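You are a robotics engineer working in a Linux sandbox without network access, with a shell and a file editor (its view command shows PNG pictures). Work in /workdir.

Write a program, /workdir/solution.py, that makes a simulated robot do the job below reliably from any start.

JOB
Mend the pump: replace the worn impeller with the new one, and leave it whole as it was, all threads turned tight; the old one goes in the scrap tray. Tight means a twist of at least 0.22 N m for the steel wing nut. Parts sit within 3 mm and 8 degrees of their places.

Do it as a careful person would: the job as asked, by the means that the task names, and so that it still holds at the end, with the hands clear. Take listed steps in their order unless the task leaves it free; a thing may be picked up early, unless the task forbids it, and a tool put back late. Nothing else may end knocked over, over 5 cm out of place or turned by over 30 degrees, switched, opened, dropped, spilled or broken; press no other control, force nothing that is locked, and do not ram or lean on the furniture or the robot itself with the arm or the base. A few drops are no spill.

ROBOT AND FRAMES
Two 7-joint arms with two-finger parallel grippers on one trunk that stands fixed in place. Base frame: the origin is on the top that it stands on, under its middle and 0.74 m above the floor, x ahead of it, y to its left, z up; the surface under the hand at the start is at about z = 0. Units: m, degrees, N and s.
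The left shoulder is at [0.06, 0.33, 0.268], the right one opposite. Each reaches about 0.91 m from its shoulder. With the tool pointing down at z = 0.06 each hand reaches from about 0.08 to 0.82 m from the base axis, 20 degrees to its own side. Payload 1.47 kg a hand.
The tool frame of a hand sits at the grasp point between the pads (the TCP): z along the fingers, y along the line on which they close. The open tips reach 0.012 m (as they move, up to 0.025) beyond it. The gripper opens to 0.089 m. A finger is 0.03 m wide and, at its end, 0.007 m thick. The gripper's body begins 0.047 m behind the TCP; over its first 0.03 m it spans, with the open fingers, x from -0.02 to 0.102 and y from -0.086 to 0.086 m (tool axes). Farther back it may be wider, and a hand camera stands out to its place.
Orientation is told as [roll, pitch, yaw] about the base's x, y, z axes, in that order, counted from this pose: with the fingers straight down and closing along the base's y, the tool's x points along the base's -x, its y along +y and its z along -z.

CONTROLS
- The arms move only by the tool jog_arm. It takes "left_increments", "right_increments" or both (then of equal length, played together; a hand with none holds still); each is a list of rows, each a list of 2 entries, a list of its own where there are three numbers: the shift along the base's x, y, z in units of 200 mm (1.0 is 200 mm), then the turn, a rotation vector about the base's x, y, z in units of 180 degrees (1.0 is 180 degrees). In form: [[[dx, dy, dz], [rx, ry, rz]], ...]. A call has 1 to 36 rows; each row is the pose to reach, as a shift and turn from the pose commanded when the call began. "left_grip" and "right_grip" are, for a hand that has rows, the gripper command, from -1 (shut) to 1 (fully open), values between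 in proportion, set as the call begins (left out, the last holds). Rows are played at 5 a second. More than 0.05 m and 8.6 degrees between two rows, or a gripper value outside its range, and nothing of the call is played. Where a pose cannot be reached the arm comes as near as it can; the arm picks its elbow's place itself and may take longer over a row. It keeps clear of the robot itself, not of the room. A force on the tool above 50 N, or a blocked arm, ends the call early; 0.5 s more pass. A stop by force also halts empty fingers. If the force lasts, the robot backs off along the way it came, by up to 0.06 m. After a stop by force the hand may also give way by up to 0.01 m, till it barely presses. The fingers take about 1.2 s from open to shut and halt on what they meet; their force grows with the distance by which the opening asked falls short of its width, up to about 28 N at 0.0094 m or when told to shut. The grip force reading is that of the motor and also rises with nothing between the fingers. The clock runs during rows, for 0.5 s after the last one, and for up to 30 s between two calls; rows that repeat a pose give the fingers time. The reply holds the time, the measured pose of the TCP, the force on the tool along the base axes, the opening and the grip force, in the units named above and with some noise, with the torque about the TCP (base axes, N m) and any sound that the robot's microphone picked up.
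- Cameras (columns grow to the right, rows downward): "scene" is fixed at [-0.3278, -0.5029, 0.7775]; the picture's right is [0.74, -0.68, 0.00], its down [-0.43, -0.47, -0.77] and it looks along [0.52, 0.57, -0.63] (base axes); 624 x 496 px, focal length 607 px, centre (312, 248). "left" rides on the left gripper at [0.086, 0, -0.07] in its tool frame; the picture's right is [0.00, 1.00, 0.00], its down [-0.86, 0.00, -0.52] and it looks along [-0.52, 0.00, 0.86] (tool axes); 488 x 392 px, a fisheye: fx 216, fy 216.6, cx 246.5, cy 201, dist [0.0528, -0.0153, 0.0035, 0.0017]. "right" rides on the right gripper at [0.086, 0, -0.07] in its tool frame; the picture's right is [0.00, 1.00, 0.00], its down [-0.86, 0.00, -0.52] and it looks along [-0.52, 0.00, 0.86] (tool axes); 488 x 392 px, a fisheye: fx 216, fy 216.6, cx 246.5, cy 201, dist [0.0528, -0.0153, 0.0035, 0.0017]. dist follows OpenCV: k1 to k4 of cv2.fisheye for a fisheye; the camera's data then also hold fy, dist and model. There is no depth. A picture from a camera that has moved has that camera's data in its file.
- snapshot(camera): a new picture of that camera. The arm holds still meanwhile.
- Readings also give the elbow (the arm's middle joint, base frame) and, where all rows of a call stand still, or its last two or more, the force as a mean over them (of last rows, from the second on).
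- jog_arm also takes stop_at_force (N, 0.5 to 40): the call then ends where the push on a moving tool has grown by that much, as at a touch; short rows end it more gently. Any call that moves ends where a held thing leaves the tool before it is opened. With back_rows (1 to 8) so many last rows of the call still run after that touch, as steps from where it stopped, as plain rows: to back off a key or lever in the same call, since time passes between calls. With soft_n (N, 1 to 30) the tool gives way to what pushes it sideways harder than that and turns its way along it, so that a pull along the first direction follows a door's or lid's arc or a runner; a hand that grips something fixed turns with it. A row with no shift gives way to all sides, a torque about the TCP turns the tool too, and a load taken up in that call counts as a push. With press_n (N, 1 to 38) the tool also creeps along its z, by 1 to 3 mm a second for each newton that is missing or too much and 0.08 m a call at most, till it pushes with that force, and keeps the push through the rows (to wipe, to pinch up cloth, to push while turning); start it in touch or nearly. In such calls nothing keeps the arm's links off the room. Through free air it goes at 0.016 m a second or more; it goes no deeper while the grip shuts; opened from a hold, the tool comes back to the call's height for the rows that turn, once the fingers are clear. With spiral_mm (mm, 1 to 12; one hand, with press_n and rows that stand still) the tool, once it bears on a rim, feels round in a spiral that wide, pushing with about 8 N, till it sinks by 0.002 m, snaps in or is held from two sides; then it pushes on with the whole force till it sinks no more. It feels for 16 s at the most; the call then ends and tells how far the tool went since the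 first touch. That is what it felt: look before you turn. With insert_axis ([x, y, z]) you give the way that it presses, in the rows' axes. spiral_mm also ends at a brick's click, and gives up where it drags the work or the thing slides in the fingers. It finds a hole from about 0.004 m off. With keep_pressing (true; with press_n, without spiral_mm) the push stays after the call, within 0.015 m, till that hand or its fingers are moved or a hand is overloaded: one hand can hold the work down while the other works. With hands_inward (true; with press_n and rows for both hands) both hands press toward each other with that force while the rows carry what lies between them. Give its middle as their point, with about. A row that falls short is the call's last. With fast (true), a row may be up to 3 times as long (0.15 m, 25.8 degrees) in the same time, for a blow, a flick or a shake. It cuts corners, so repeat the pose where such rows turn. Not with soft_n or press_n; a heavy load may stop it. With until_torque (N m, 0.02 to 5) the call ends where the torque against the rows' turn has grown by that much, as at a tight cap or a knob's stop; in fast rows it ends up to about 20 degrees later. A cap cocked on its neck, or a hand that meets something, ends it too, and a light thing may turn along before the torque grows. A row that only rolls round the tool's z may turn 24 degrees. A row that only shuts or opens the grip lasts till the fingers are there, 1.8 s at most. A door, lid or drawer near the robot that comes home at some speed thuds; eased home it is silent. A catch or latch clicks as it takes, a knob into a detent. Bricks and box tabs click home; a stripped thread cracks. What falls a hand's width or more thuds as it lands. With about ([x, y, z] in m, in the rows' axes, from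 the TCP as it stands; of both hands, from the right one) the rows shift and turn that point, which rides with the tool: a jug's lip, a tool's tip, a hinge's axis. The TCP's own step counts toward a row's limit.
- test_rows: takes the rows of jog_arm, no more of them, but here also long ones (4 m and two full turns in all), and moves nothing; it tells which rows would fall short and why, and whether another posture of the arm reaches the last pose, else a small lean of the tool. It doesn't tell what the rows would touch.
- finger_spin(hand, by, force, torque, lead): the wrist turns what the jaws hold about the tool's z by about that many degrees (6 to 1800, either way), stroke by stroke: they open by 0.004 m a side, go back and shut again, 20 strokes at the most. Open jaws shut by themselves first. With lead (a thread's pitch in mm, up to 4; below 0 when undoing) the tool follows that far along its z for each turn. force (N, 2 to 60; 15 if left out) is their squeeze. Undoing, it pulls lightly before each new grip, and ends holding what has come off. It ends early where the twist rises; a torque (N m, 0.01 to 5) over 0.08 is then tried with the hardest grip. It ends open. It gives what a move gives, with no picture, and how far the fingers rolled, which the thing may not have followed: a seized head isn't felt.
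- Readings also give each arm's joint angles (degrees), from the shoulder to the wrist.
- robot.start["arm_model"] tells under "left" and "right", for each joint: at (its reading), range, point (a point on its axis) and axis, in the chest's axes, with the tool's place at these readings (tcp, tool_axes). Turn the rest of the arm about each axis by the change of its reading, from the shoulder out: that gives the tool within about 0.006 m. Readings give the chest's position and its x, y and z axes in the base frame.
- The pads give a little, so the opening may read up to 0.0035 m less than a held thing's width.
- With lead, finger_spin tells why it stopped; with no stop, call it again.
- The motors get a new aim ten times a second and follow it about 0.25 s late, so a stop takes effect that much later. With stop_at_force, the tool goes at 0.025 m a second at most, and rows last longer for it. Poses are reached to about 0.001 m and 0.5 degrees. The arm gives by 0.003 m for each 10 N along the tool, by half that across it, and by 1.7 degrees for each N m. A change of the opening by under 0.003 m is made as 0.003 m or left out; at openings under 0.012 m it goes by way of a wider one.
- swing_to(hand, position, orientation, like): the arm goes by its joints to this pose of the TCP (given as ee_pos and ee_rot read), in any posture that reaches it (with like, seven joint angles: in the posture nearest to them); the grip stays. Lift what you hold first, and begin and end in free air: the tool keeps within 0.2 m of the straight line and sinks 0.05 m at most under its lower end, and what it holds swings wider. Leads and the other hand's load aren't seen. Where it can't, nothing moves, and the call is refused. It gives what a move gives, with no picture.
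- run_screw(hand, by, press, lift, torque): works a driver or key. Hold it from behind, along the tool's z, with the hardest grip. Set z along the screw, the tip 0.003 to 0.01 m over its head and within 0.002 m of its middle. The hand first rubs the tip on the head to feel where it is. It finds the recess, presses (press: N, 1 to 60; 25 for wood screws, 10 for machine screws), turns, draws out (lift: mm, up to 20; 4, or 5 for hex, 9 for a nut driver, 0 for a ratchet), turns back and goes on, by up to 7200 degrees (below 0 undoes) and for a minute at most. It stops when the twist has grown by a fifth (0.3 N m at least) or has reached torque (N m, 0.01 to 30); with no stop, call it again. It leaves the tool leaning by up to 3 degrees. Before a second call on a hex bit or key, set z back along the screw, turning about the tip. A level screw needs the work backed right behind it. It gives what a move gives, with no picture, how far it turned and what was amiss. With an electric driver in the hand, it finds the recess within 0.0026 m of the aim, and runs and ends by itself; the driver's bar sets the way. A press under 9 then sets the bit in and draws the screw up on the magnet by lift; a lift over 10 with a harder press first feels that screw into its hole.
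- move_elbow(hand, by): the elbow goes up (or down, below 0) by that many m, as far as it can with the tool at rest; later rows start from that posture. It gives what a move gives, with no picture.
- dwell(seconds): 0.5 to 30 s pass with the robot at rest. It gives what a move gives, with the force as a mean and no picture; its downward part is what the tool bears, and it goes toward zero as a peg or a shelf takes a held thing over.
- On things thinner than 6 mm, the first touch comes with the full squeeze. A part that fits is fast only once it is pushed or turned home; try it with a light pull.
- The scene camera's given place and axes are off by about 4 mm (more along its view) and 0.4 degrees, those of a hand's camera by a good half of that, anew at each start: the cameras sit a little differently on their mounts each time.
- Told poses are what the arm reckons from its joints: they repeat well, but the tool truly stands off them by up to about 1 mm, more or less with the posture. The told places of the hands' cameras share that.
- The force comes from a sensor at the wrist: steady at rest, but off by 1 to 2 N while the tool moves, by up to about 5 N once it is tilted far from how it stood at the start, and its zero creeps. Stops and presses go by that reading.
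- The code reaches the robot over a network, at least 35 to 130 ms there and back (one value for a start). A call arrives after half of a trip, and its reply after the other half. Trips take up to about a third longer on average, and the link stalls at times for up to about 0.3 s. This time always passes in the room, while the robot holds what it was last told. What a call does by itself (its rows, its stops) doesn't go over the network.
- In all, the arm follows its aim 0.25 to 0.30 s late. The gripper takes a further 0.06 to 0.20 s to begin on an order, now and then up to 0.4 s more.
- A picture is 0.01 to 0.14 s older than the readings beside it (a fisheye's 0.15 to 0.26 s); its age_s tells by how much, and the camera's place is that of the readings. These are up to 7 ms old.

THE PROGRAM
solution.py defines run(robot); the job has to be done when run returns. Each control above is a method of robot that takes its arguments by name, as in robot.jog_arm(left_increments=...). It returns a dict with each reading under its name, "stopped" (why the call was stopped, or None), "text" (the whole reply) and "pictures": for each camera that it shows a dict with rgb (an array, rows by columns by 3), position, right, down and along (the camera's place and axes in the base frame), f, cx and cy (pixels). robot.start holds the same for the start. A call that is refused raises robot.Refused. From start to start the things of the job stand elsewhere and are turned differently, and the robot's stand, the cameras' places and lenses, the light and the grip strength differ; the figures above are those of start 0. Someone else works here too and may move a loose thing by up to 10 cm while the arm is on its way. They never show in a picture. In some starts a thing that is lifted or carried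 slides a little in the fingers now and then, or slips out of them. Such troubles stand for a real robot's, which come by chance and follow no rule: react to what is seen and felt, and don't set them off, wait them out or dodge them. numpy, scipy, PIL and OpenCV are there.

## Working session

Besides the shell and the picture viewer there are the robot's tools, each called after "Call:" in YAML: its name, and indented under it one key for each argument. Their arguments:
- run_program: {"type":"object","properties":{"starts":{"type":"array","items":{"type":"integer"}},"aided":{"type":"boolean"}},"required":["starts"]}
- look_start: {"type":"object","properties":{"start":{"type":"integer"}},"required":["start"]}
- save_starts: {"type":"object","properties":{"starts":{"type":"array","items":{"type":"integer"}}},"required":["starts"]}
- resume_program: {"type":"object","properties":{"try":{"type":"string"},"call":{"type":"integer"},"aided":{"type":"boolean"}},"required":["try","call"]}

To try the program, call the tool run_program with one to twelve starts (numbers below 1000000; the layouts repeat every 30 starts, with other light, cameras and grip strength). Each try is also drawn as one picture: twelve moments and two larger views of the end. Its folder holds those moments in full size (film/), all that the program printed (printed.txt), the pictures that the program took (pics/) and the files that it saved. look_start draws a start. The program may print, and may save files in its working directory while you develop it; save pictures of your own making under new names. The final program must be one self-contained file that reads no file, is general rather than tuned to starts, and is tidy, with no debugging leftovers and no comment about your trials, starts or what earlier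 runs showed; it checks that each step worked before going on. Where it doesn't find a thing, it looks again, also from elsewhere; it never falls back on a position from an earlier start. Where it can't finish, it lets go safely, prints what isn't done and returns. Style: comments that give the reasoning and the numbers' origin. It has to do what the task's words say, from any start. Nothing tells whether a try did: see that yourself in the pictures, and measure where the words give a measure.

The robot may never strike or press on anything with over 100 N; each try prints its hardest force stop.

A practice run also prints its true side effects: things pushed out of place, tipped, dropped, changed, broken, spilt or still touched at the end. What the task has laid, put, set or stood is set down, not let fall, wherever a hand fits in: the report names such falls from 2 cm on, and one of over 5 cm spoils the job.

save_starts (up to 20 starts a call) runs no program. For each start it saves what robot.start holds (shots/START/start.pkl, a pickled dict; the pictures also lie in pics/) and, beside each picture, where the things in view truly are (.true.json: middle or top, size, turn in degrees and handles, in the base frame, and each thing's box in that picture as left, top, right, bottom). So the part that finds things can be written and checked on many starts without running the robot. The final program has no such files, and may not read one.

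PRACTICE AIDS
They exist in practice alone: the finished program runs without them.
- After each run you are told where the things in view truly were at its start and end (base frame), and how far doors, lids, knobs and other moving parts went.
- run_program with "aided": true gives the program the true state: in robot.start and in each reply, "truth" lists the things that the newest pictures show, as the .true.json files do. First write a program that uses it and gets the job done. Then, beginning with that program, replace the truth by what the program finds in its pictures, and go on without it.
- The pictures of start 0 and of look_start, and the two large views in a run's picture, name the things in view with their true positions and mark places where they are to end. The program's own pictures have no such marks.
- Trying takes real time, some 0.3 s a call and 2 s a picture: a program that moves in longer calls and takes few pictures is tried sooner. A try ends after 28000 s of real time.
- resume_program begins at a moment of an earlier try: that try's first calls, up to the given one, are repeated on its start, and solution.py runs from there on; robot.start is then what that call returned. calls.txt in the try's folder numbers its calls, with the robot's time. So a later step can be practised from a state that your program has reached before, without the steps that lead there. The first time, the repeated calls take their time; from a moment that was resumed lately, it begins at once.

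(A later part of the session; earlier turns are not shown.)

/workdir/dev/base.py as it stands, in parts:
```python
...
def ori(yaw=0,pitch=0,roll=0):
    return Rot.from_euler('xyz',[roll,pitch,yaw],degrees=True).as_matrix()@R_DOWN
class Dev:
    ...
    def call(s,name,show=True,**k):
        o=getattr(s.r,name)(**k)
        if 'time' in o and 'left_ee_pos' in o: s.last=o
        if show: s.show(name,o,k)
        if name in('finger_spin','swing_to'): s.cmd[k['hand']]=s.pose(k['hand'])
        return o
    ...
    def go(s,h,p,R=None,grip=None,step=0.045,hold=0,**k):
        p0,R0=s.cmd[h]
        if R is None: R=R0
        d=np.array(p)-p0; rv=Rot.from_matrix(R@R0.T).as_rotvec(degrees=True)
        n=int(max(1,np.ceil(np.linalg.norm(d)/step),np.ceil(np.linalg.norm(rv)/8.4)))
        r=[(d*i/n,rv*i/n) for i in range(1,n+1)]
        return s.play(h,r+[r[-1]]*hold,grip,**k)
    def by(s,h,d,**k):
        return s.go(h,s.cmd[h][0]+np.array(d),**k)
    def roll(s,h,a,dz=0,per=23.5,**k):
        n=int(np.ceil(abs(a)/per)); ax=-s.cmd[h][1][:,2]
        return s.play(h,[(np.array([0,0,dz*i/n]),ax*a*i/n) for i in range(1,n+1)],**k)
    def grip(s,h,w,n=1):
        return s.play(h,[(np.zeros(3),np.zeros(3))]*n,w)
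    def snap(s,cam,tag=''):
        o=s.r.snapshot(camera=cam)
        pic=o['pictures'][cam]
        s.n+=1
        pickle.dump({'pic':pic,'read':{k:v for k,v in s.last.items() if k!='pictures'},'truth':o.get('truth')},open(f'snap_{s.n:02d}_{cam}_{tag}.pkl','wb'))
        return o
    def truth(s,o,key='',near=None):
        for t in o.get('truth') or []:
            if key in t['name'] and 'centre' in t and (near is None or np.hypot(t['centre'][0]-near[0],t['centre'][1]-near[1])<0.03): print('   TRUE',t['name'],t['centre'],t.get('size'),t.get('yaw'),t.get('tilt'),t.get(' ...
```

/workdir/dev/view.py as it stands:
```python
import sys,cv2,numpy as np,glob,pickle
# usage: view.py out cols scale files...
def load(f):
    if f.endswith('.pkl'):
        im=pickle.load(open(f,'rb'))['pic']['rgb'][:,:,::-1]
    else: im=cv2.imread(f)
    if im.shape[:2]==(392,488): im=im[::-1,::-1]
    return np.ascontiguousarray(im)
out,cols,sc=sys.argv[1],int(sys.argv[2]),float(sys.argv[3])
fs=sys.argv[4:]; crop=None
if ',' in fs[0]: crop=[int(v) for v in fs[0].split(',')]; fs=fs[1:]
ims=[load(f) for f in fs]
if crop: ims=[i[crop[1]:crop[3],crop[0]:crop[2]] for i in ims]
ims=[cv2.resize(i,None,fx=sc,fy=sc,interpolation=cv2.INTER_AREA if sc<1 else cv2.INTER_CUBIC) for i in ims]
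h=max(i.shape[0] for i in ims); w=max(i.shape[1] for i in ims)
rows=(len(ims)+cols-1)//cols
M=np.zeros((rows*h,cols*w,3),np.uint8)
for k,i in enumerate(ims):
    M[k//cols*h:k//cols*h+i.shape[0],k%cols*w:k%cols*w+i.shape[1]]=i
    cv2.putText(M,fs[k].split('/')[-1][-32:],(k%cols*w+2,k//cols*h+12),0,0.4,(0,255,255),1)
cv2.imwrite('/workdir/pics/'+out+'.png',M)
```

```bash
cd /workdir; grep -v TEXT runs/008_start0/printed.txt | cut -c1-190 | head -62
```

```text
jog r t 9.1 (10) [0.2371, 0.0501, 0.2502] [-0.1, 0.0, 89.7] F [-0.4, 0.0, 0.2] T [0.01, -0.05, 0.01] w 0.0416 0.1 J [41, -11, 22, 124, 4, 66, 151]
jog r t 10.5 (14) [0.2364, 0.0498, 0.1955] [-0.1, 0.1, 90.1] F [-0.3, 0.0, 0.1] T [0.0, -0.03, 0.01] w 0.0416 0.0 J [40, -8, 23, 130, 3, 56, 152]
jog r t 12.4 (18) [0.2366, 0.0498, 0.1955] [-0.1, 0.1, 90.1] F [0.3, -0.1, 0.0] T [-0.01, -0.04, 0.01] w 0.0148 28.0 J [40, -8, 23, 130, 3, 56, 152]
jog r t 16.0 (34) [0.2362, 0.0498, 0.1967] [0.2, 0.2, 60.0] F [-3.5, -1.0, 1.7] T [0.03, 0.01, -0.01] w 0.0148 28.0 J [58, -7, 6, 130, 1, 57, -175]
jog r t 17.4 (37) [0.2371, 0.0505, 0.1964] [0.2, 0.2, 60.0] F [-0.1, -0.3, 0.0] T [0.05, -0.02, 0.0] w 0.042 0.0 J [58, -7, 6, 130, 1, 57, -176]
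jog r t 21.9 (41) [0.2371, 0.0503, 0.1961] [0.3, 0.2, 59.8] F [0.1, 0.3, -0.2] T [-0.03, 0.02, -0.01] w 0.042 0.1 J [5, -13, 56, 130, 13, 58, 174]
jog r t 23.3 (44) [0.2368, 0.051, 0.1973] [0.2, 0.0, 59.9] F [-0.1, 2.1, 1.9] T [0.1, 0.01, 0.01] w 0.0148 27.8 J [6, -13, 56, 130, 13, 58, 174]
jog r t 27.7 (62) [0.2367, 0.0507, 0.1986] [0.1, -0.4, 60.1] F [-0.2, 4.5, 1.9] T [0.0, -0.07, -0.02] w 0.0148 28.1 J [60, -7, 4, 130, 0, 56, -175]
jog r t 39.7 (93) [0.2366, 0.0502, 0.1991] [0.0, 0.0, 60.1] F [-2.0, 1.5, 0.1] T [0.04, -0.05, 0.0] w 0.0148 28.1 J [61, -7, 3, 130, 0, 57, -175]
jog r t 51.3 (116) [0.2365, 0.0502, 0.1999] [-0.2, 0.1, 60.1] F [-2.0, 1.4, 0.2] T [0.08, -0.01, -0.03] w 0.0148 27.6 J [60, -7, 4, 130, 0, 57, -175]
jog r t 63.1 (145) [0.2363, 0.0501, 0.2008] [0.1, 0.0, 59.9] F [-0.6, 0.1, 0.7] T [0.04, -0.05, -0.02] w 0.0148 27.9 J [61, -7, 3, 130, 0, 57, -175]
turns 5.916666666666666 False
   TRUE steel wing nut [0.237, 0.05, 0.183] [0.035, 0.015, 0.02] -121.0 0 [0.173, 0.192]
turns 6.166666666666666 True
   TRUE steel wing nut [0.237, 0.05, 0.184] [0.035, 0.015, 0.02] -32.0 1 [0.175, 0.194]
jog r t 95.8 (230) [0.2389, 0.0486, 0.2497] [-1.0, -0.4, 150.0] F [-0.3, -0.4, -0.1] T [0.06, -0.04, -0.02] w 0.0148 27.8 J [22, -14, 38, 125, 10, 65, 86]
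yaw 149.90244341008963
jog r t 103.1 (243) [0.3321, -0.2408, 0.0285] [-0.1, -0.1, -89.9] F [-0.4, 0.3, 0.9] T [-0.03, -0.07, 0.0] w 0.0148 27.7 J [24, -7, -7, 166, -2, 21, -70]
jog r t 104.3 (244) [0.332, -0.2408, 0.0285] [-0.1, -0.1, -89.9] F [-0.3, 0.3, 0.1] T [-0.04, -0.05, -0.01] w 0.03 0.1 J [24, -7, -7, 166, -2, 21, -70]
   TRUE steel wing nut [0.331, -0.242, 0.01] [0.035, 0.015, 0.02] 88.0 0 [0.0, 0.02]
jog r t 112.1 (252) [0.1443, 0.1028, 0.2497] [-0.3, -0.2, 89.9] F [-1.0, -0.3, -0.3] T [0.06, -0.14, -0.01] w 0.042 0.1 J [21, -11, 54, 120, 9, 66, 161]
jog r t 113.5 (255) [0.1441, 0.1028, 0.1957] [-0.2, -0.1, 89.9] F [-0.2, -0.2, 0.3] T [0.03, -0.03, -0.01] w 0.042 0.0 J [20, -6, 57, 126, 6, 57, 164]
jog r t 115.1 (259) [0.1436, 0.1027, 0.1956] [-0.2, -0.1, 90.0] F [-2.7, -0.5, 0.0] T [0.04, -0.01, 0.01] w 0.0148 27.4 J [20, -6, 57, 126, 6, 57, 164]
jog r t 118.7 (274) [0.1431, 0.103, 0.1968] [0.0, 0.1, 60.2] F [-2.8, 0.1, 0.1] T [-0.07, 0.12, -0.04] w 0.0148 27.7 J [41, -4, 37, 126, 3, 57, -163]
jog r t 120.9 (278) [0.1438, 0.1038, 0.1967] [0.0, 0.0, 59.7] F [-0.7, 0.0, 0.2] T [0.0, -0.1, -0.01] w 0.042 0.1 J [41, -4, 37, 126, 3, 57, -163]
jog r t 125.2 (282) [0.1448, 0.1033, 0.1955] [-0.4, 0.2, 59.6] F [-0.2, 0.0, 0.0] T [0.0, -0.07, -0.03] w 0.042 0.0 J [-9, -28, 80, 124, 30, 64, 175]
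jog r t 126.6 (283) [0.1443, 0.1033, 0.1969] [-0.3, 0.2, 60.1] F [-0.3, 0.0, -0.1] T [-0.01, -0.05, -0.02] w 0.0168 0.0 J [-9, -28, 80, 124, 30, 64, 175]
jog r t 130.4 (296) [0.1435, 0.1041, 0.1977] [-0.2, -0.1, 60.0] F [-0.5, -0.1, 0.4] T [-0.01, -0.04, -0.04] w 0.0176 1.1 J [33, -4, 44, 125, 3, 57, -163]
jog r t 140.5 (317) [0.1433, 0.1035, 0.1984] [0.0, 0.2, 60.2] F [-1.0, -0.1, 0.0] T [0.12, -0.1, -0.05] w 0.0176 0.8 J [32, -4, 45, 125, 4, 57, -164]
jog r t 150.8 (337) [0.1439, 0.104, 0.1994] [-0.1, 0.0, 60.2] F [-0.3, 0.1, 0.5] T [0.04, -0.03, -0.05] w 0.0172 0.4 J [32, -4, 46, 125, 4, 57, -164]
jog r t 161.1 (359) [0.1436, 0.1039, 0.2009] [0.1, 0.0, 60.0] F [-0.2, -0.2, 0.2] T [0.03, -0.04, -0.04] w 0.0176 1.1 J [32, -5, 45, 125, 4, 58, -164]
turns 5.916666666666666 False
   TRUE steel wing nut [0.144, 0.104, 0.183] [0.035, 0.015, 0.02] -139.0 0 [0.173, 0.192]
turns 6.166666666666666 True
   TRUE steel wing nut [0.145, 0.103, 0.185] [0.035, 0.015, 0.02] -49.0 1 [0.175, 0.195]
jog r t 192.9 (452) [0.1454, 0.1031, 0.2493] [-0.7, -0.5, 149.9] F [-0.1, -0.3, -0.2] T [0.04, -0.02, -0.03] w 0.0144 28.3 J [5, -19, 66, 120, 19, 67, 93]
yaw 149.90261804837277
jog r t 200.8 (468) [0.3314, -0.2902, 0.0291] [-0.4, -0.3, -90.0] F [0.0, 0.0, 0.3] T [0.0, -0.03, -0.02] w 0.014 28.1 J [14, -10, -6, 168, -3, 22, -78]
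jog r t 202.0 (469) [0.3313, -0.2902, 0.0291] [-0.4, -0.3, -90.0] F [-0.1, -0.2, 0.2] T [0.02, -0.01, -0.02] w 0.0304 0.0 J [14, -10, -6, 168, -3, 22, -78]
   TRUE steel wing nut [0.33, -0.29, 0.01] [0.035, 0.015, 0.02] 71.0 0 [0.0, 0.02]
jog r t 208.8 (478) [0.1447, -0.0039, 0.2495] [-0.3, 0.3, 89.9] F [-0.1, -0.2, 0.1] T [0.02, 0.0, -0.01] w 0.0424 0.0 J [-7, -66, 55, 134, 48, 95, 119]
jog r t 210.2 (480) [0.1439, -0.0036, 0.1956] [0.1, 0.0, 90.0] F [-0.5, -0.3, 0.1] T [0.04, -0.07, 0.0] w 0.0424 0.0 J [-5, -67, 61, 140, 54, 89, 118]
jog r t 211.6 (483) [0.1436, -0.0036, 0.1956] [0.2, -0.1, 90.0] F [-2.1, -0.4, 0.3] T [0.04, 0.0, 0.0] w 0.0148 28.1 J [-5, -67, 61, 140, 54, 89, 118]
jog r t 215.3 (500) [0.1437, -0.0034, 0.1975] [-0.1, 0.1, 60.5] F [-3.0, -2.0, 5.4] T [-0.02, -0.07, -0.04] w 0.0148 27.7 J [55, -25, 19, 145, 9, 59, -172]
jog r t 217.8 (506) [0.1437, -0.0034, 0.1974] [-0.1, 0.2, 61.1] F [-0.3, -0.2, 0.4] T [0.03, -0.04, -0.01] w 0.042 0.1 J [55, -25, 19, 145, 9, 59, -173]
jog r t 221.6 (512) [0.1437, -0.0035, 0.1965] [-0.1, 0.1, 59.9] F [-0.2, -0.5, -0.1] T [0.07, -0.02, -0.01] w 0.042 0.1 J [-8, -72, 61, 139, 56, 93, 146]
jog r t 223.0 (513) [0.1437, -0.0036, 0.1964] [-0.1, 0.1, 60.1] F [-0.2, -0.4, 0.0] T [0.06, 0.0, -0.01] w 0.0168 0.1 J [-8, -72, 61, 139, 56, 93, 145]
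jog r t 226.8 (527) [0.1438, -0.0037, 0.1973] [-0.1, 0.0, 60.2] F [0.2, 0.9, 0.8] T [0.05, -0.02, -0.04] w 0.0172 0.9 J [56, -25, 17, 145, 8, 59, -171]
jog r t 236.9 (553) [0.1439, -0.0036, 0.1975] [0.1, 0.2, 60.3] F [-0.8, 0.3, 0.1] T [0.05, -0.08, -0.01] w 0.0172 0.1 J [56, -25, 17, 145, 8, 59, -172]
jog r t 247.4 (572) [0.1439, -0.0033, 0.1995] [0.0, 0.1, 60.4] F [-0.7, 0.3, 0.7] T [0.03, 0.0, -0.03] w 0.0176 1.4 J [56, -25, 17, 145, 8, 59, -172]
jog r t 258.0 (595) [0.1437, -0.0036, 0.2003] [0.1, 0.1, 60.0] F [-0.9, 0.1, 0.3] T [0.06, -0.07, -0.03] w 0.0176 0.9 J [57, -25, 16, 145, 8, 59, -171]
turns 5.916666666666666 False
   TRUE steel wing nut [0.144, -0.004, 0.183] [0.035, 0.015, 0.02] -139.0 0 [0.173, 0.192]
turns 6.166666666666666 True
   TRUE steel wing nut [0.146, -0.005, 0.185] [0.035, 0.015, 0.02] -49.0 0 [0.176, 0.195]
jog r t 289.2 (700) [0.1448, -0.0051, 0.2505] [-0.3, -0.2, 150.1] F [-0.4, 0.0, 0.2] T [0.0, -0.05, -0.01] w 0.014 28.0 J [5, -52, 52, 136, 39, 84, 68]
yaw 150.70034906709094
jog r t 297.1 (718) [0.331, -0.3412, 0.0292] [-0.2, -0.3, -90.7] F [-0.3, 0.2, 0.6] T [-0.01, -0.02, 0.0] w 0.014 28.4 J [15, -11, -20, 168, -11, 22, -83]
jog r t 298.3 (719) [0.3309, -0.3412, 0.0291] [-0.2, -0.3, -90.7] F [-0.2, 0.0, 0.4] T [0.0, -0.02, -0.01] w 0.0304 0.1 J [15, -11, -20, 168, -11, 22, -83]
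   TRUE steel wing nut [0.33, -0.342, 0.01] [0.035, 0.015, 0.02] 70.0 0 [0.0, 0.02]
jog r t 305.4 (727) [0.175, 0.0494, 0.1963] [0.0, 0.1, -90.0] F [-0.3, 0.0, 0.3] T [-0.01, -0.03, -0.01] w 0.0504 0.0 J [32, -15, 38, 134, 11, 57, -26]
jog r t 307.8 (733) [0.1751, 0.0493, 0.1964] [0.0, 0.2, -90.0] F [-0.3, -0.1, 0.4] T [0.01, -0.04, -0.01] w 0.03 27.6 J [32, -15, 38, 134, 11, 57, -26]
```

```bash
cd /workdir; ls runs/008_start0/*.pkl | xargs -n1 basename | tr '\n' ' '; tail -8 runs/008_start0/calls.txt; cd runs/008_start0; python3 ../../dev/view.py a 3 2 90,20,400,330 snap_04* snap_05* snap_17* snap_19* snap_20* snap_21*; python3 ../../dev/view.py b 2 4 240,160,440,350 snap_18* snap_22*
```

```text
snap_01_right_above.pkl snap_02_right_nut.pkl snap_03_right_nut.pkl snap_04_right_held.pkl snap_05_right_parked.pkl snap_06_right_above.pkl snap_07_right_nut.pkl snap_08_right_nut.pkl snap_09_right_held.pkl snap_10_right_parked.pkl snap_11_right_above.pkl snap_12_right_nut.pkl snap_13_right_nut.pkl snap_14_right_held.pkl snap_15_right_parked.pkl snap_16_right_strainer.pkl snap_17_right_strainer.pkl snap_18_scene_.pkl snap_19_right_strainer.pkl snap_20_right_housing.pkl snap_21_right_housing.pkl snap_22_scene_.pkl 179 322.7 s snapshot
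180 324.2 s jog_arm
181 326.0 s jog_arm
182 329.0 s jog_arm
183 329.1 s snapshot
184 330.9 s jog_arm
185 331.0 s snapshot
186 331.1 s snapshot
```

View /workdir/pics/a.png

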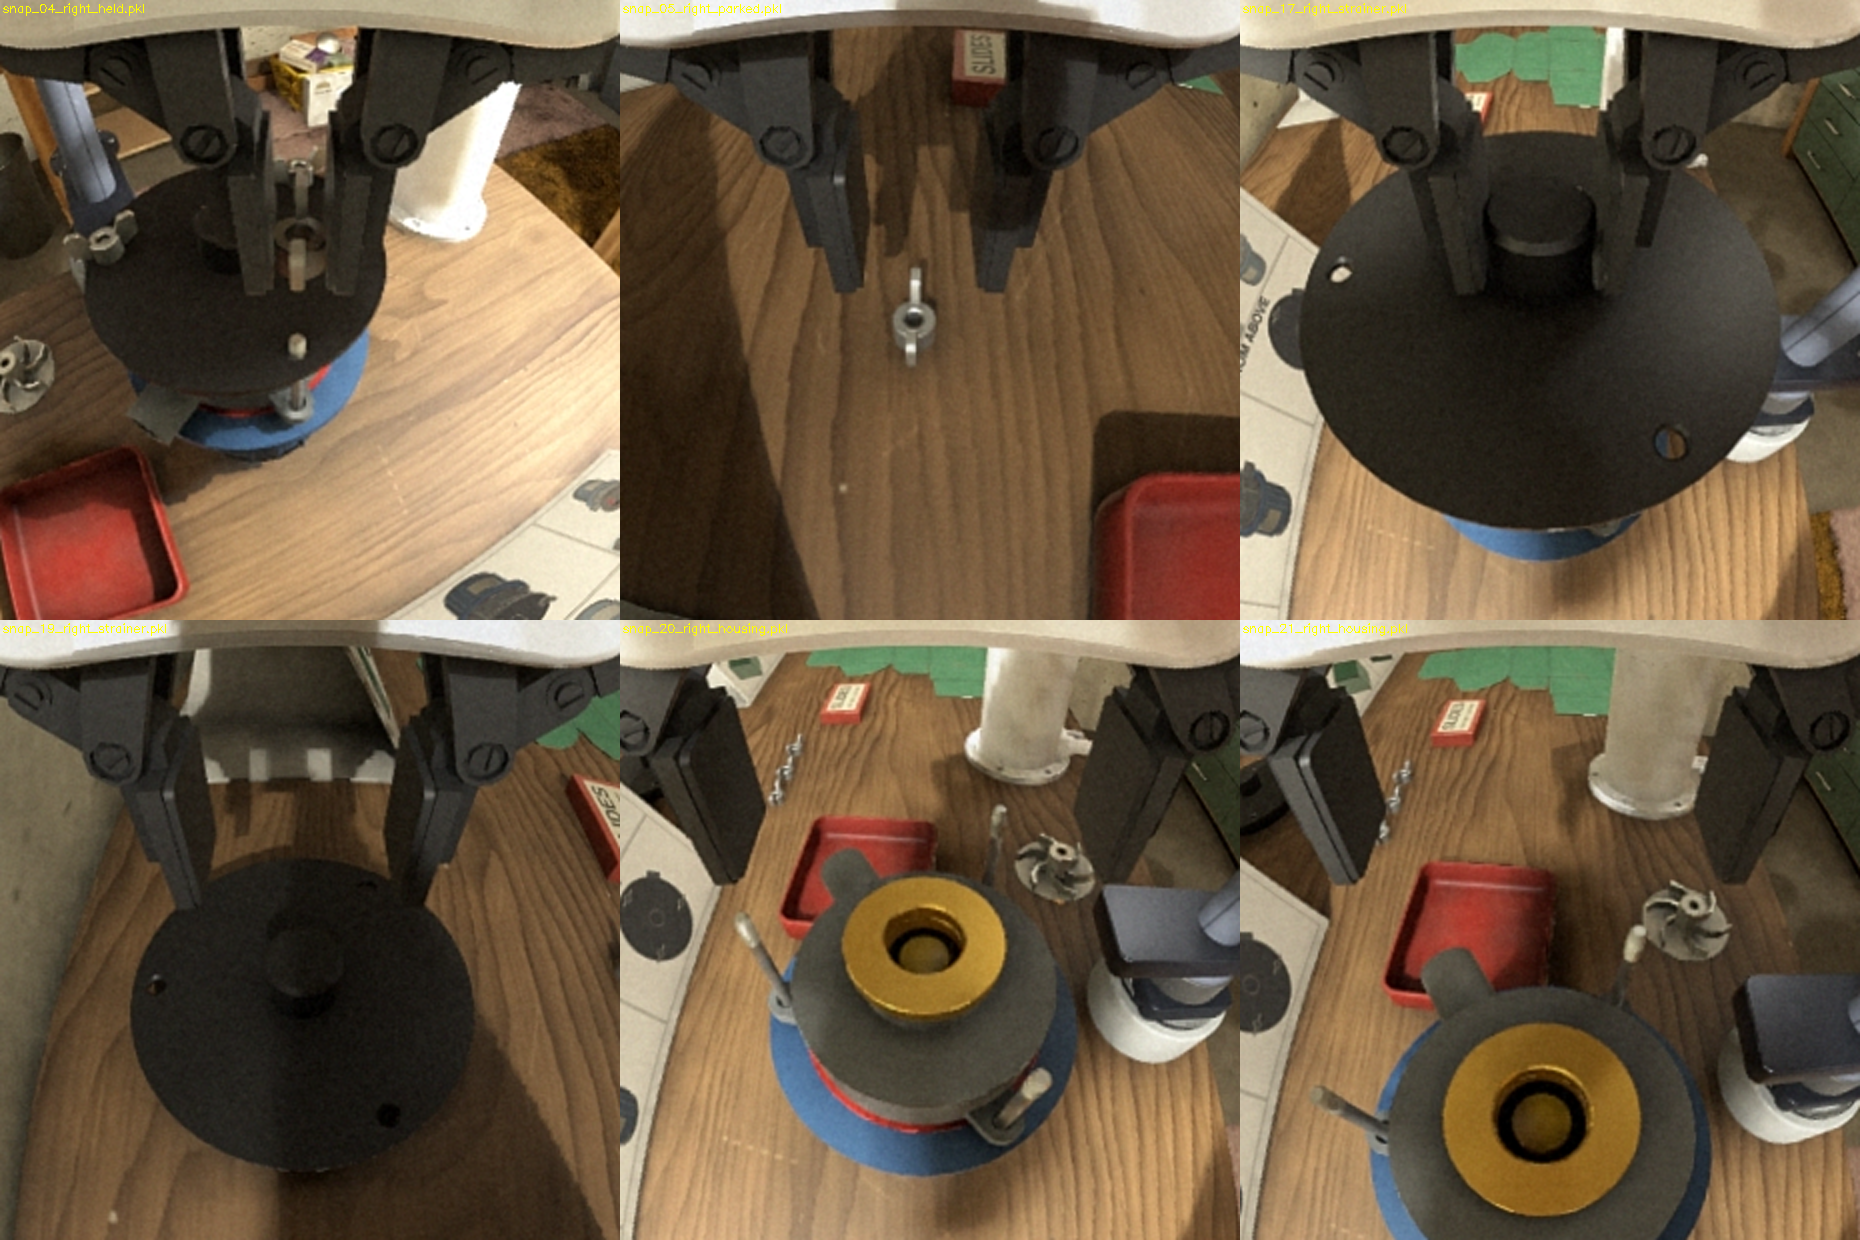

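View /workdir/pics/b.png

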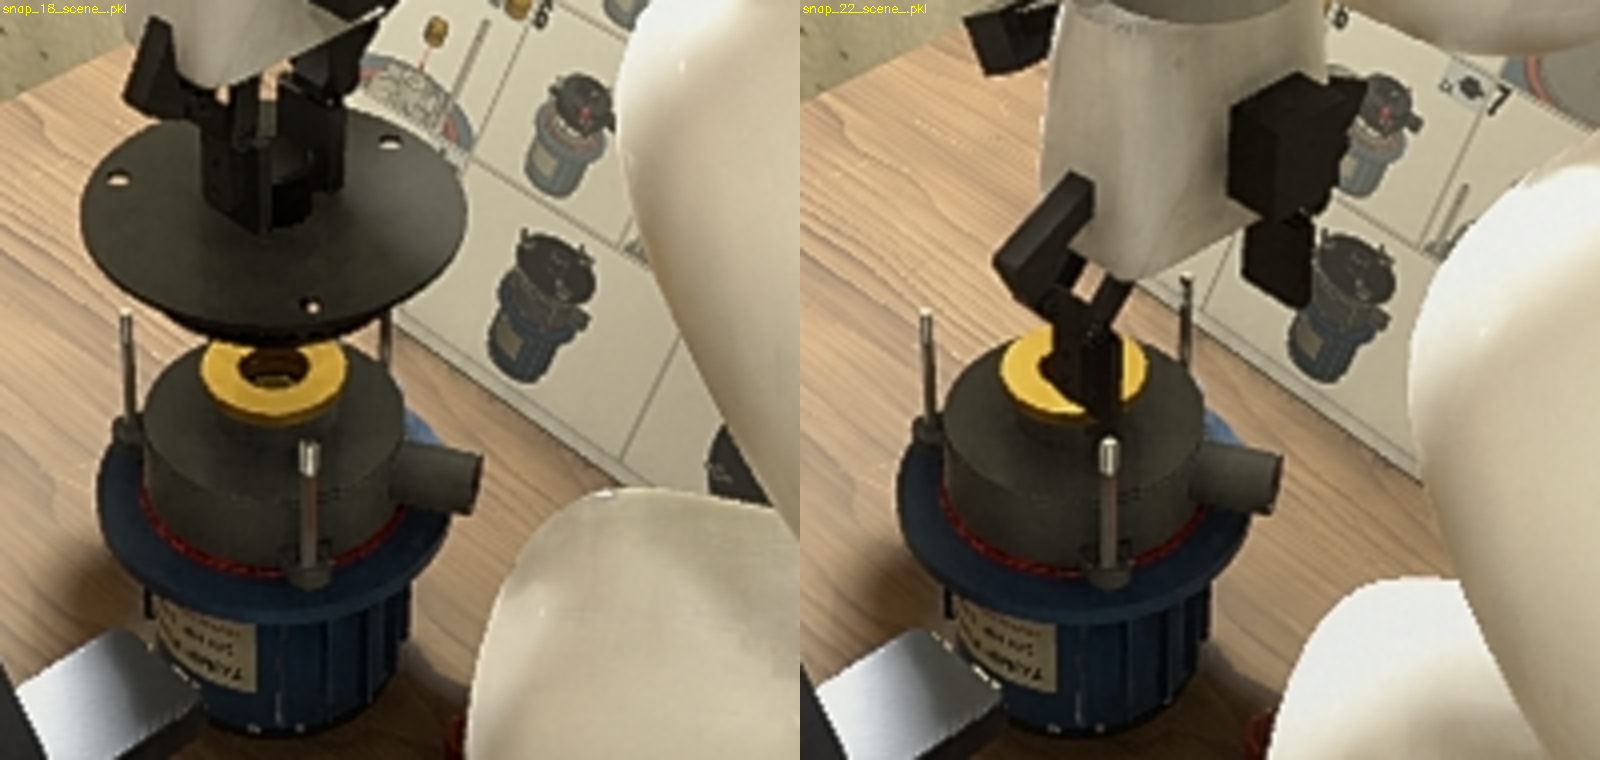

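```bash
cd /workdir; cat > dev/e7.py <<'E'
def tr(o,name):
    return [t for t in o['truth'] if t['name']==name and 'centre' in t]
def run(robot):
    d=Dev(robot); H='right'
    C=np.array([0.175,0.05])
    def park(P,z,w):
        d.go(H,[0.30,-0.2,0.27],show=False)
        d.go(H,[*P,0.27],show=False)
        d.go(H,[*P,z+0.012],show=False)
        d.go(H,[*P,z-0.02],stop_at_force=2,step=0.004)
        d.grip(H,w)
        d.go(H,[*P,z+0.06],show=False)
        d.truth(d.snap(H,'parked'),'',P)
        d.go(H,[*P,0.27],show=False)
        d.go(H,[0.30,-0.2,0.27],show=False)
    d.go(H,[*C,0.22],ori(-120),grip=0.072,show=False)
    d.go(H,[*C,0.176],stop_at_force=5,hold=1)
    d.grip(H,0.0)
    d.go(H,[*C,0.195],stop_at_force=20,step=0.004,hold=2)
    o=d.snap(H,'ring'); d.truth(o,'',C)
    hz=tr(o,'pump housing')[0]['centre'][2]
    d.go(H,[*C,0.27],stop_at_force=20,hold=2)
    d.truth(d.snap(H,'ring'),'',C)
    if hz<0.135:
        park((0.41,-0.235),0.035,0.072)
        d.go(H,[*C,0.22],show=False)
        d.snap(H,'neck'); d.snap('scene')
        d.go(H,[*C,0.165],stop_at_force=5,hold=1)
        d.grip(H,0.0)
        d.go(H,[*C,0.25],stop_at_force=20,step=0.01,hold=2)
        d.truth(d.snap(H,'housing'),'',C); d.snap('scene')
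        d.go(H,[*C,0.27],show=False)
    park((0.40,-0.41),0.07,0.072)
    d.go(H,[*C,0.21],grip=0.089,show=False)
    d.truth(d.snap(H,'open'),'',C); d.snap('scene')
    d.go(H,[*C,0.21],ori(-270),grip=0.03,show=False)
    d.go(H,[*C,0.166],stop_at_force=5,hold=1)
    d.grip(H,0.0)
    d.snap(H,'cap')
    for j in range(3):
        d.roll(H,15,hold=2) if 0 else d.roll(H,15)
    d.truth(d.snap(H,'cap'),'',C)
    for i in range(4):
        o=d.call('finger_spin',hand=H,by=-720,lead=-1.0,force=30)
        d.truth(d.snap(H,'cap'),'',C)
        if o['right_grip_force']>5: break
    d.by(H,[0,0,0.04],stop_at_force=8,step=0.005)
    d.truth(d.snap(H,'cap'),'cap')
E
cat dev/base.py dev/e7.py > solution.py
```

```text
(no output)
```

Call:
resume_program:
  try: "runs/008_start0"
  call: 184
  aided: true

```text
start 0: the program ran to its end; ended at 661 s after 55 calls; force stops 0; side effects: none; picture: runs/009_start0/film.png
truly, at the start (base frame, m): pump gasket middle [0.175, 0.05, 0.101], turned -90.0 degrees; new impeller middle [0.053, -0.136, 0.013], turned 57.0 degrees; pump housing middle [0.184, 0.042, 0.129], turned -90.0 degrees; pump strainer middle [0.175, 0.05, 0.164], turned -90.0 degrees; steel wing nut middle [0.237, 0.05, 0.177], turned -90.0 degrees; steel wing nut middle [0.144, 0.104, 0.177], turned -90.0 degrees; steel wing nut middle [0.144, -0.004, 0.177], turned -90.0 degrees; scrap tray top [0.225, -0.113, 0.004], turned 84.0 degrees; pump leaflet middle [0.463, 0.07, 0.133], turned -92.0 degrees; pump motor middle [0.175, 0.05, 0.088], turned -90.0 degrees; scrap tray middle [0.225, -0.113, 0.014], turned -96.0 degrees
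truly, at the end (base frame, m): pump gasket middle [0.401, -0.411, 0.002], turned -90.0 degrees; new impeller middle [0.053, -0.136, 0.013], turned 57.0 degrees; pump housing middle [0.41, -0.419, 0.029], turned -90.0 degrees; wear ring middle [0.409, -0.235, 0.007], turned -89.0 degrees; pump strainer middle [0.519, -0.32, 0.025], turned -90.0 degrees; impeller cap middle [0.175, 0.05, 0.145], turned 113.0 degrees; steel wing nut middle [0.331, -0.242, 0.01], turned 88.0 degrees; steel wing nut middle [0.33, -0.29, 0.01], turned 71.0 degrees; steel wing nut middle [0.33, -0.342, 0.01], turned 70.0 degrees; worn impeller middle [0.175, 0.05, 0.125], turned -90.0 degrees; scrap tray top [0.225, -0.113, 0.004], turned 84.0 degrees; pump motor middle [0.175, 0.05, 0.088], turned -90.0 degrees; scrap tray middle [0.225, -0.113, 0.014], turned -96.0 degrees; pump leaflet middle [0.465, 0.074, 0.133], turned -92.0 degrees
truly, parts that move: green mailer left inner wall turns from 90 (shut) to 0 (open) degrees: -0 at the start, -0 to -0 on the way, -0 at the end; green mailer left lid wing turns from 90 (shut) to 0 (open) degrees: 0 at the start, 0 to 0 on the way, 0 at the end; green mailer left wall top turns from 90 (shut) to 0 (open) degrees: -0 at the start, -0 to -0 on the way, -0 at the end; green mailer left back ear turns from 90 (shut) to 0 (open) degrees: 0 at the start, 0 to 0 on the way, 0 at the end; green mailer left outer wall turns from 90 (shut) to 0 (open) degrees: -0 at the start, -0 to -0 on the way, -0 at the end; green mailer tuck flap turns from 90 (shut) to 0 (open) degrees: -0 at the start, -0 to -0 on the way, -0 at the end
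6, 68, 136, 28, 57, 110]
jog r t 401.3 (105) [0.1747, 0.0502, 0.166] [0.1, 0.2, 134.9] F [0.5, 0.3, 0.2] T [-0.04, 0.01, -0.04] w 0.0181 28.0 J [3, -23, 66, 136, 25, 56, 98]
   TRUE impeller cap [0.175, 0.05, 0.145] [0.018, 0.018, 0.012] -47.0 0 [0.139, 0.151]
   TRUE worn impeller [0.175, 0.05, 0.125] [0.076, 0.076, 0.026] -90.0 0 [0.112, 0.138]
   TRUE pump motor [0.175, 0.05, 0.088] [0.148, 0.148, 0.175] -90.0 0 [0.0, 0.175]
fin r t 463.2 (200) [0.175, 0.0501, 0.1664] [-0.1, -0.7, -50.3] F [0.1, -0.2, 0.2] T [0.02, 0.02, -0.02] w 0.028 0.0 J [38, -10, 33, 137, 6, 52, -61]
   TEXT ['fingers rolled: -406.0', 'strokes: 9']
   TRUE impeller cap [0.175, 0.05, 0.145] [0.018, 0.018, 0.012] 64.0 0 [0.139, 0.151]
   TRUE worn impeller [0.175, 0.05, 0.125] [0.076, 0.076, 0.026] -90.0 0 [0.112, 0.138]
   TRUE pump motor [0.175, 0.05, 0.088] [0.148, 0.148, 0.175] -90.0 0 [0.0, 0.175]
fin r t 535.2 (362) [0.1743, 0.0506, 0.1675] [0.0, 0.8, 149.5] F [0.1, -0.2, 0.5] T [0.02, 0.03, -0.03] w 0.028 0.1 J [23, -13, 48, 137, 12, 52, 94]
   TEXT ['fingers rolled: -380.0', 'strokes: 9']
   TRUE impeller cap [0.175, 0.05, 0.145] [0.018, 0.018, 0.012] 113.0 0 [0.139, 0.151]
   TRUE worn impeller [0.175, 0.05, 0.125] [0.076, 0.076, 0.026] -90.0 0 [0.112, 0.138]
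   TRUE pump motor [0.175, 0.05, 0.088] [0.148, 0.148, 0.175] -90.0 0 [0.0, 0.175]
fin r t 589.2 (491) [0.1745, 0.0503, 0.1691] [0.5, -0.7, -30.3] F [0.4, -0.7, 0.0] T [0.08, 0.08, -0.03] w 0.0276 0.1 J [46, -10, 26, 137, 5, 51, -80]
   TEXT ['fingers rolled: -720.0', 'strokes: 5']
   TRUE impeller cap [0.175, 0.05, 0.145] [0.018, 0.018, 0.012] 72.0 0 [0.139, 0.151]
   TRUE worn impeller [0.175, 0.05, 0.125] [0.076, 0.076, 0.026] -90.0 0 [0.112, 0.138]
   TRUE pump motor [0.175, 0.05, 0.088] [0.148, 0.148, 0.175] -90.0 0 [0.0, 0.175]
fin r t 658.7 (653) [0.1744, 0.0502, 0.1694] [0.6, -0.1, -51.5] F [-0.2, -0.3, 0.3] T [0.03, -0.03, -0.03] w 0.0276 0.0 J [44, -11, 27, 137, 6, 51, -59]
   TEXT ['fingers rolled: -349.0', 'strokes: 9']
   TRUE impeller cap [0.175, 0.05, 0.145] [0.018, 0.018, 0.012] 113.0 0 [0.139, 0.151]
   TRUE worn impeller [0.175, 0.05, 0.125] [0.076, 0.076, 0.026] -90.0 0 [0.112, 0.138]
   TRUE pump motor [0.175, 0.05, 0.088] [0.148, 0.148, 0.175] -90.0 0 [0.0, 0.175]
jog r t 661.2 (657) [0.174, 0.0501, 0.2099] [0.7, -0.1, -51.5] F [-0.3, -0.5, 0.4] T [0.05, -0.03, -0.03] w 0.0276 0.1 J [45, -14, 26, 133, 7, 59, -61]
   TRUE impeller cap [0.175, 0.05, 0.145] [0.018, 0.018, 0.012] 113.0 0 [0.139, 0.151]
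```

```bash
cd /workdir; grep -v "gasket\|motor" runs/009_start0/printed.txt | sed 's/the force on the tool changed by.*//' | cut -c1-170 | head -64; ls runs/009_start0/*.pkl | xargs -n1 basename | tr '\n' ' '
```

```text
jog r t 335.0 (3) [0.1747, 0.0499, 0.1763] [-0.2, 0.1, -119.8] F [0.0, -0.2, 0.5] T [0.02, 0.01, -0.01] w 0.072 0.0 J [24, -15, 47, 136, 13, 54, 2]
jog r t 336.9 (8) [0.1747, 0.0499, 0.1762] [-0.2, 0.1, -119.8] F [-0.3, -0.3, 0.5] T [0.02, -0.03, -0.02] w 0.0564 27.2 J [24, -15, 47, 136, 13, 54, 2]
jog r t 339.0 (11) [0.1754, 0.0504, 0.195] [-0.2, 0.1, -119.8] F [0.1, 0.0, -1.4] T [-0.01, 0.03, -0.02] w 0.0564 27.0 J [24, -16, 45, 134, 14, 57, 1]
   TRUE pump housing [0.184, 0.042, 0.129] [0.142, 0.124, 0.052] -90.0 0 [0.103, 0.155]
   TRUE wear ring [0.176, 0.05, 0.174] [0.057, 0.057, 0.014] -90.0 0 [0.167, 0.181]
   TRUE worn impeller [0.175, 0.05, 0.125] [0.076, 0.076, 0.026] -90.0 0 [0.112, 0.138]
jog r t 343.1 (18) [0.1751, 0.0501, 0.2704] [-0.2, 0.1, -119.8] F [0.0, 0.0, -1.2] T [-0.02, 0.01, -0.02] w 0.0564 27.4 J [25, -21, 41, 125, 15, 71, 0]
   TRUE pump housing [0.184, 0.042, 0.129] [0.142, 0.124, 0.052] -90.0 0 [0.103, 0.155]
   TRUE wear ring [0.176, 0.05, 0.249] [0.057, 0.057, 0.014] -90.0 0 [0.242, 0.256]
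   TRUE impeller cap [0.175, 0.05, 0.145] [0.018, 0.018, 0.012] -90.0 0 [0.139, 0.151]
   TRUE worn impeller [0.175, 0.05, 0.125] [0.076, 0.076, 0.026] -90.0 0 [0.112, 0.138]
jog r t 350.9 (28) [0.4092, -0.2348, 0.0282] [-0.1, -0.1, -119.8] F [-0.6, -0.3, -0.1] T [0.0, -0.03, -0.01] w 0.0564 27.1 J [13, 4, 1, 151, 0, 24, -44]
   TEXT ["stopped in row 7 (right hand): 
jog r t 352.9 (30) [0.41, -0.2355, 0.0279] [-0.1, -0.1, -119.8] F [0.0, -0.3, 0.3] T [0.02, 0.01, -0.01] w 0.072 0.0 J [13, 4, 1, 151, 0, 24, -44]
   TRUE wear ring [0.409, -0.235, 0.007] [0.057, 0.057, 0.014] -89.0 0 [0.0, 0.014]
jog r t 364.3 (41) [0.1755, 0.0493, 0.1645] [-0.1, -0.1, -119.8] F [0.0, -0.3, 0.1] T [0.03, 0.01, -0.02] w 0.072 0.0 J [25, -13, 46, 137, 12, 52, 3]
jog r t 366.5 (46) [0.1757, 0.0501, 0.1654] [-0.1, 0.0, -119.7] F [-1.3, -0.4, 2.8] T [0.02, 0.12, 0.08] w 0.0496 27.9 J [25, -13, 46, 137, 12, 52, 3]
jog r t 370.9 (58) [0.1758, 0.0495, 0.2502] [-0.2, 0.0, -119.7] F [0.0, -0.4, -2.0] T [0.05, 0.02, -0.02] w 0.0496 26.9 J [27, -20, 41, 128, 14, 67, 0]
   TRUE pump housing [0.185, 0.041, 0.213] [0.142, 0.124, 0.052] -90.0 0 [0.187, 0.24]
   TRUE impeller cap [0.175, 0.05, 0.145] [0.018, 0.018, 0.012] -90.0 0 [0.139, 0.151]
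jog r t 381.0 (81) [0.4014, -0.4105, 0.0654] [-0.2, 0.0, -119.7] F [-0.3, -0.3, -1.0] T [0.0, -0.03, -0.02] w 0.0496 27.2 J [9, -4, -23, 152, -3, 31, -71]
   TEXT ["stopped in row 7 (right hand): 
jog r t 382.5 (82) [0.4014, -0.4105, 0.0654] [-0.1, 0.0, -119.7] F [-0.2, -0.3, 0.3] T [0.02, -0.02, -0.02] w 0.072 0.1 J [9, -4, -23, 152, -3, 31, -71]
   TRUE pump housing [0.41, -0.419, 0.029] [0.142, 0.124, 0.052] -90.0 0 [0.003, 0.055]
   TRUE impeller cap [0.175, 0.05, 0.145] [0.018, 0.018, 0.012] -90.0 0 [0.139, 0.151]
   TRUE worn impeller [0.175, 0.05, 0.125] [0.076, 0.076, 0.026] -90.0 0 [0.112, 0.138]
jog r t 397.4 (96) [0.1746, 0.0501, 0.1658] [0.2, 0.0, 89.9] F [0.2, -0.5, 0.3] T [0.07, 0.04, -0.02] w 0.03 0.0 J [-4, -32, 71, 135, 35, 60, 135]
jog r t 398.7 (98) [0.1747, 0.0502, 0.1659] [0.2, 0.0, 89.9] F [0.2, -0.4, 0.0] T [0.05, 0.0, -0.01] w 0.0181 27.9 J [-4, -32, 71, 135, 35, 60, 135]
jog r t 399.6 (102) [0.1746, 0.0502, 0.1659] [0.1, 0.1, 104.9] F [-0.2, 0.1, 0.4] T [0.0, 0.0, -0.04] w 0.0181 27.9 J [-1, -29, 70, 135, 32, 59, 123]
jog r t 400.4 (103) [0.1746, 0.0502, 0.166] [0.1, 0.1, 119.9] F [-0.1, 0.2, 0.5] T [0.06, 0.04, -0.04] w 0.0181 27.5 J [0, -26, 68, 136, 28, 57, 110]
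jog r t 401.3 (105) [0.1747, 0.0502, 0.166] [0.1, 0.2, 134.9] F [0.5, 0.3, 0.2] T [-0.04, 0.01, -0.04] w 0.0181 28.0 J [3, -23, 66, 136, 25, 56, 98]
   TRUE impeller cap [0.175, 0.05, 0.145] [0.018, 0.018, 0.012] -47.0 0 [0.139, 0.151]
   TRUE worn impeller [0.175, 0.05, 0.125] [0.076, 0.076, 0.026] -90.0 0 [0.112, 0.138]
fin r t 463.2 (200) [0.175, 0.0501, 0.1664] [-0.1, -0.7, -50.3] F [0.1, -0.2, 0.2] T [0.02, 0.02, -0.02] w 0.028 0.0 J [38, -10, 33, 137, 6, 52, -61]
   TEXT ['fingers rolled: -406.0', 'strokes: 9']
   TRUE impeller cap [0.175, 0.05, 0.145] [0.018, 0.018, 0.012] 64.0 0 [0.139, 0.151]
   TRUE worn impeller [0.175, 0.05, 0.125] [0.076, 0.076, 0.026] -90.0 0 [0.112, 0.138]
fin r t 535.2 (362) [0.1743, 0.0506, 0.1675] [0.0, 0.8, 149.5] F [0.1, -0.2, 0.5] T [0.02, 0.03, -0.03] w 0.028 0.1 J [23, -13, 48, 137, 12, 52, 94]
   TEXT ['fingers rolled: -380.0', 'strokes: 9']
   TRUE impeller cap [0.175, 0.05, 0.145] [0.018, 0.018, 0.012] 113.0 0 [0.139, 0.151]
   TRUE worn impeller [0.175, 0.05, 0.125] [0.076, 0.076, 0.026] -90.0 0 [0.112, 0.138]
fin r t 589.2 (491) [0.1745, 0.0503, 0.1691] [0.5, -0.7, -30.3] F [0.4, -0.7, 0.0] T [0.08, 0.08, -0.03] w 0.0276 0.1 J [46, -10, 26, 137, 5, 51, -80]
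   TEXT ['fingers rolled: -720.0', 'strokes: 5']
   TRUE impeller cap [0.175, 0.05, 0.145] [0.018, 0.018, 0.012] 72.0 0 [0.139, 0.151]
   TRUE worn impeller [0.175, 0.05, 0.125] [0.076, 0.076, 0.026] -90.0 0 [0.112, 0.138]
fin r t 658.7 (653) [0.1744, 0.0502, 0.1694] [0.6, -0.1, -51.5] F [-0.2, -0.3, 0.3] T [0.03, -0.03, -0.03] w 0.0276 0.0 J [44, -11, 27, 137, 6, 51, -59]
   TEXT ['fingers rolled: -349.0', 'strokes: 9']
   TRUE impeller cap [0.175, 0.05, 0.145] [0.018, 0.018, 0.012] 113.0 0 [0.139, 0.151]
   TRUE worn impeller [0.175, 0.05, 0.125] [0.076, 0.076, 0.026] -90.0 0 [0.112, 0.138]
jog r t 661.2 (657) [0.174, 0.0501, 0.2099] [0.7, -0.1, -51.5] F [-0.3, -0.5, 0.4] T [0.05, -0.03, -0.03] w 0.0276 0.1 J [45, -14, 26, 133, 7, 59, -61]
   TRUE impeller cap [0.175, 0.05, 0.145] [0.018, 0.018, 0.012] 113.0 0 [0.139, 0.151]
snap_01_right_ring.pkl snap_02_right_ring.pkl snap_03_right_parked.pkl snap_04_right_neck.pkl snap_05_scene_.pkl snap_06_right_housing.pkl snap_07_scene_.pkl snap_08_right_parked.pkl snap_09_right_open.pkl snap_10_scene_.pkl snap_11_right_cap.pkl snap_12_right_cap.pkl snap_13_right_cap.pkl snap_14_right_cap.pkl snap_15_right_cap.pkl snap_16_right_cap.pkl snap_17_right_cap.pkl 
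```

```bash
cd /workdir/runs/009_start0; python3 ../../dev/view.py a 3 2 90,50,400,340 snap_02* snap_04* snap_06* snap_08* snap_09* snap_17*; python3 ../../dev/view.py b 3 3.5 240,160,420,350 snap_05* snap_07* snap_10*; grep -n "snapshot" calls.txt | tr '\n' ';'
```

```text
5:5 9.3 s snapshot;40:40 84.5 s snapshot;46:46 94.8 s snapshot;48:48 96.0 s snapshot;55:55 105.3 s snapshot;59:59 112.2 s snapshot;94:94 181.8 s snapshot;100:100 191.9 s snapshot;102:102 193.0 s snapshot;109:109 203.0 s snapshot;113:113 208.9 s snapshot;148:148 278.8 s snapshot;154:154 288.2 s snapshot;156:156 289.3 s snapshot;163:163 299.2 s snapshot;166:166 304.2 s snapshot;171:171 311.0 s snapshot;172:172 311.1 s snapshot;179:179 322.7 s snapshot;183:183 329.1 s snapshot;189:189 339.1 s snapshot;191:191 343.2 s snapshot;198:198 354.0 s snapshot;202:202 360.4 s snapshot;203:203 360.5 s snapshot;207:207 371.0 s snapshot;208:208 371.1 s snapshot;216:216 383.6 s snapshot;220:220 389.7 s snapshot;221:221 389.9 s snapshot;225:225 398.8 s snapshot;229:229 401.4 s snapshot;231:231 463.3 s snapshot;233:233 535.3 s snapshot;235:235 589.3 s snapshot;237:237 658.8 s snapshot;239:239 661.3 s snapshot;
```

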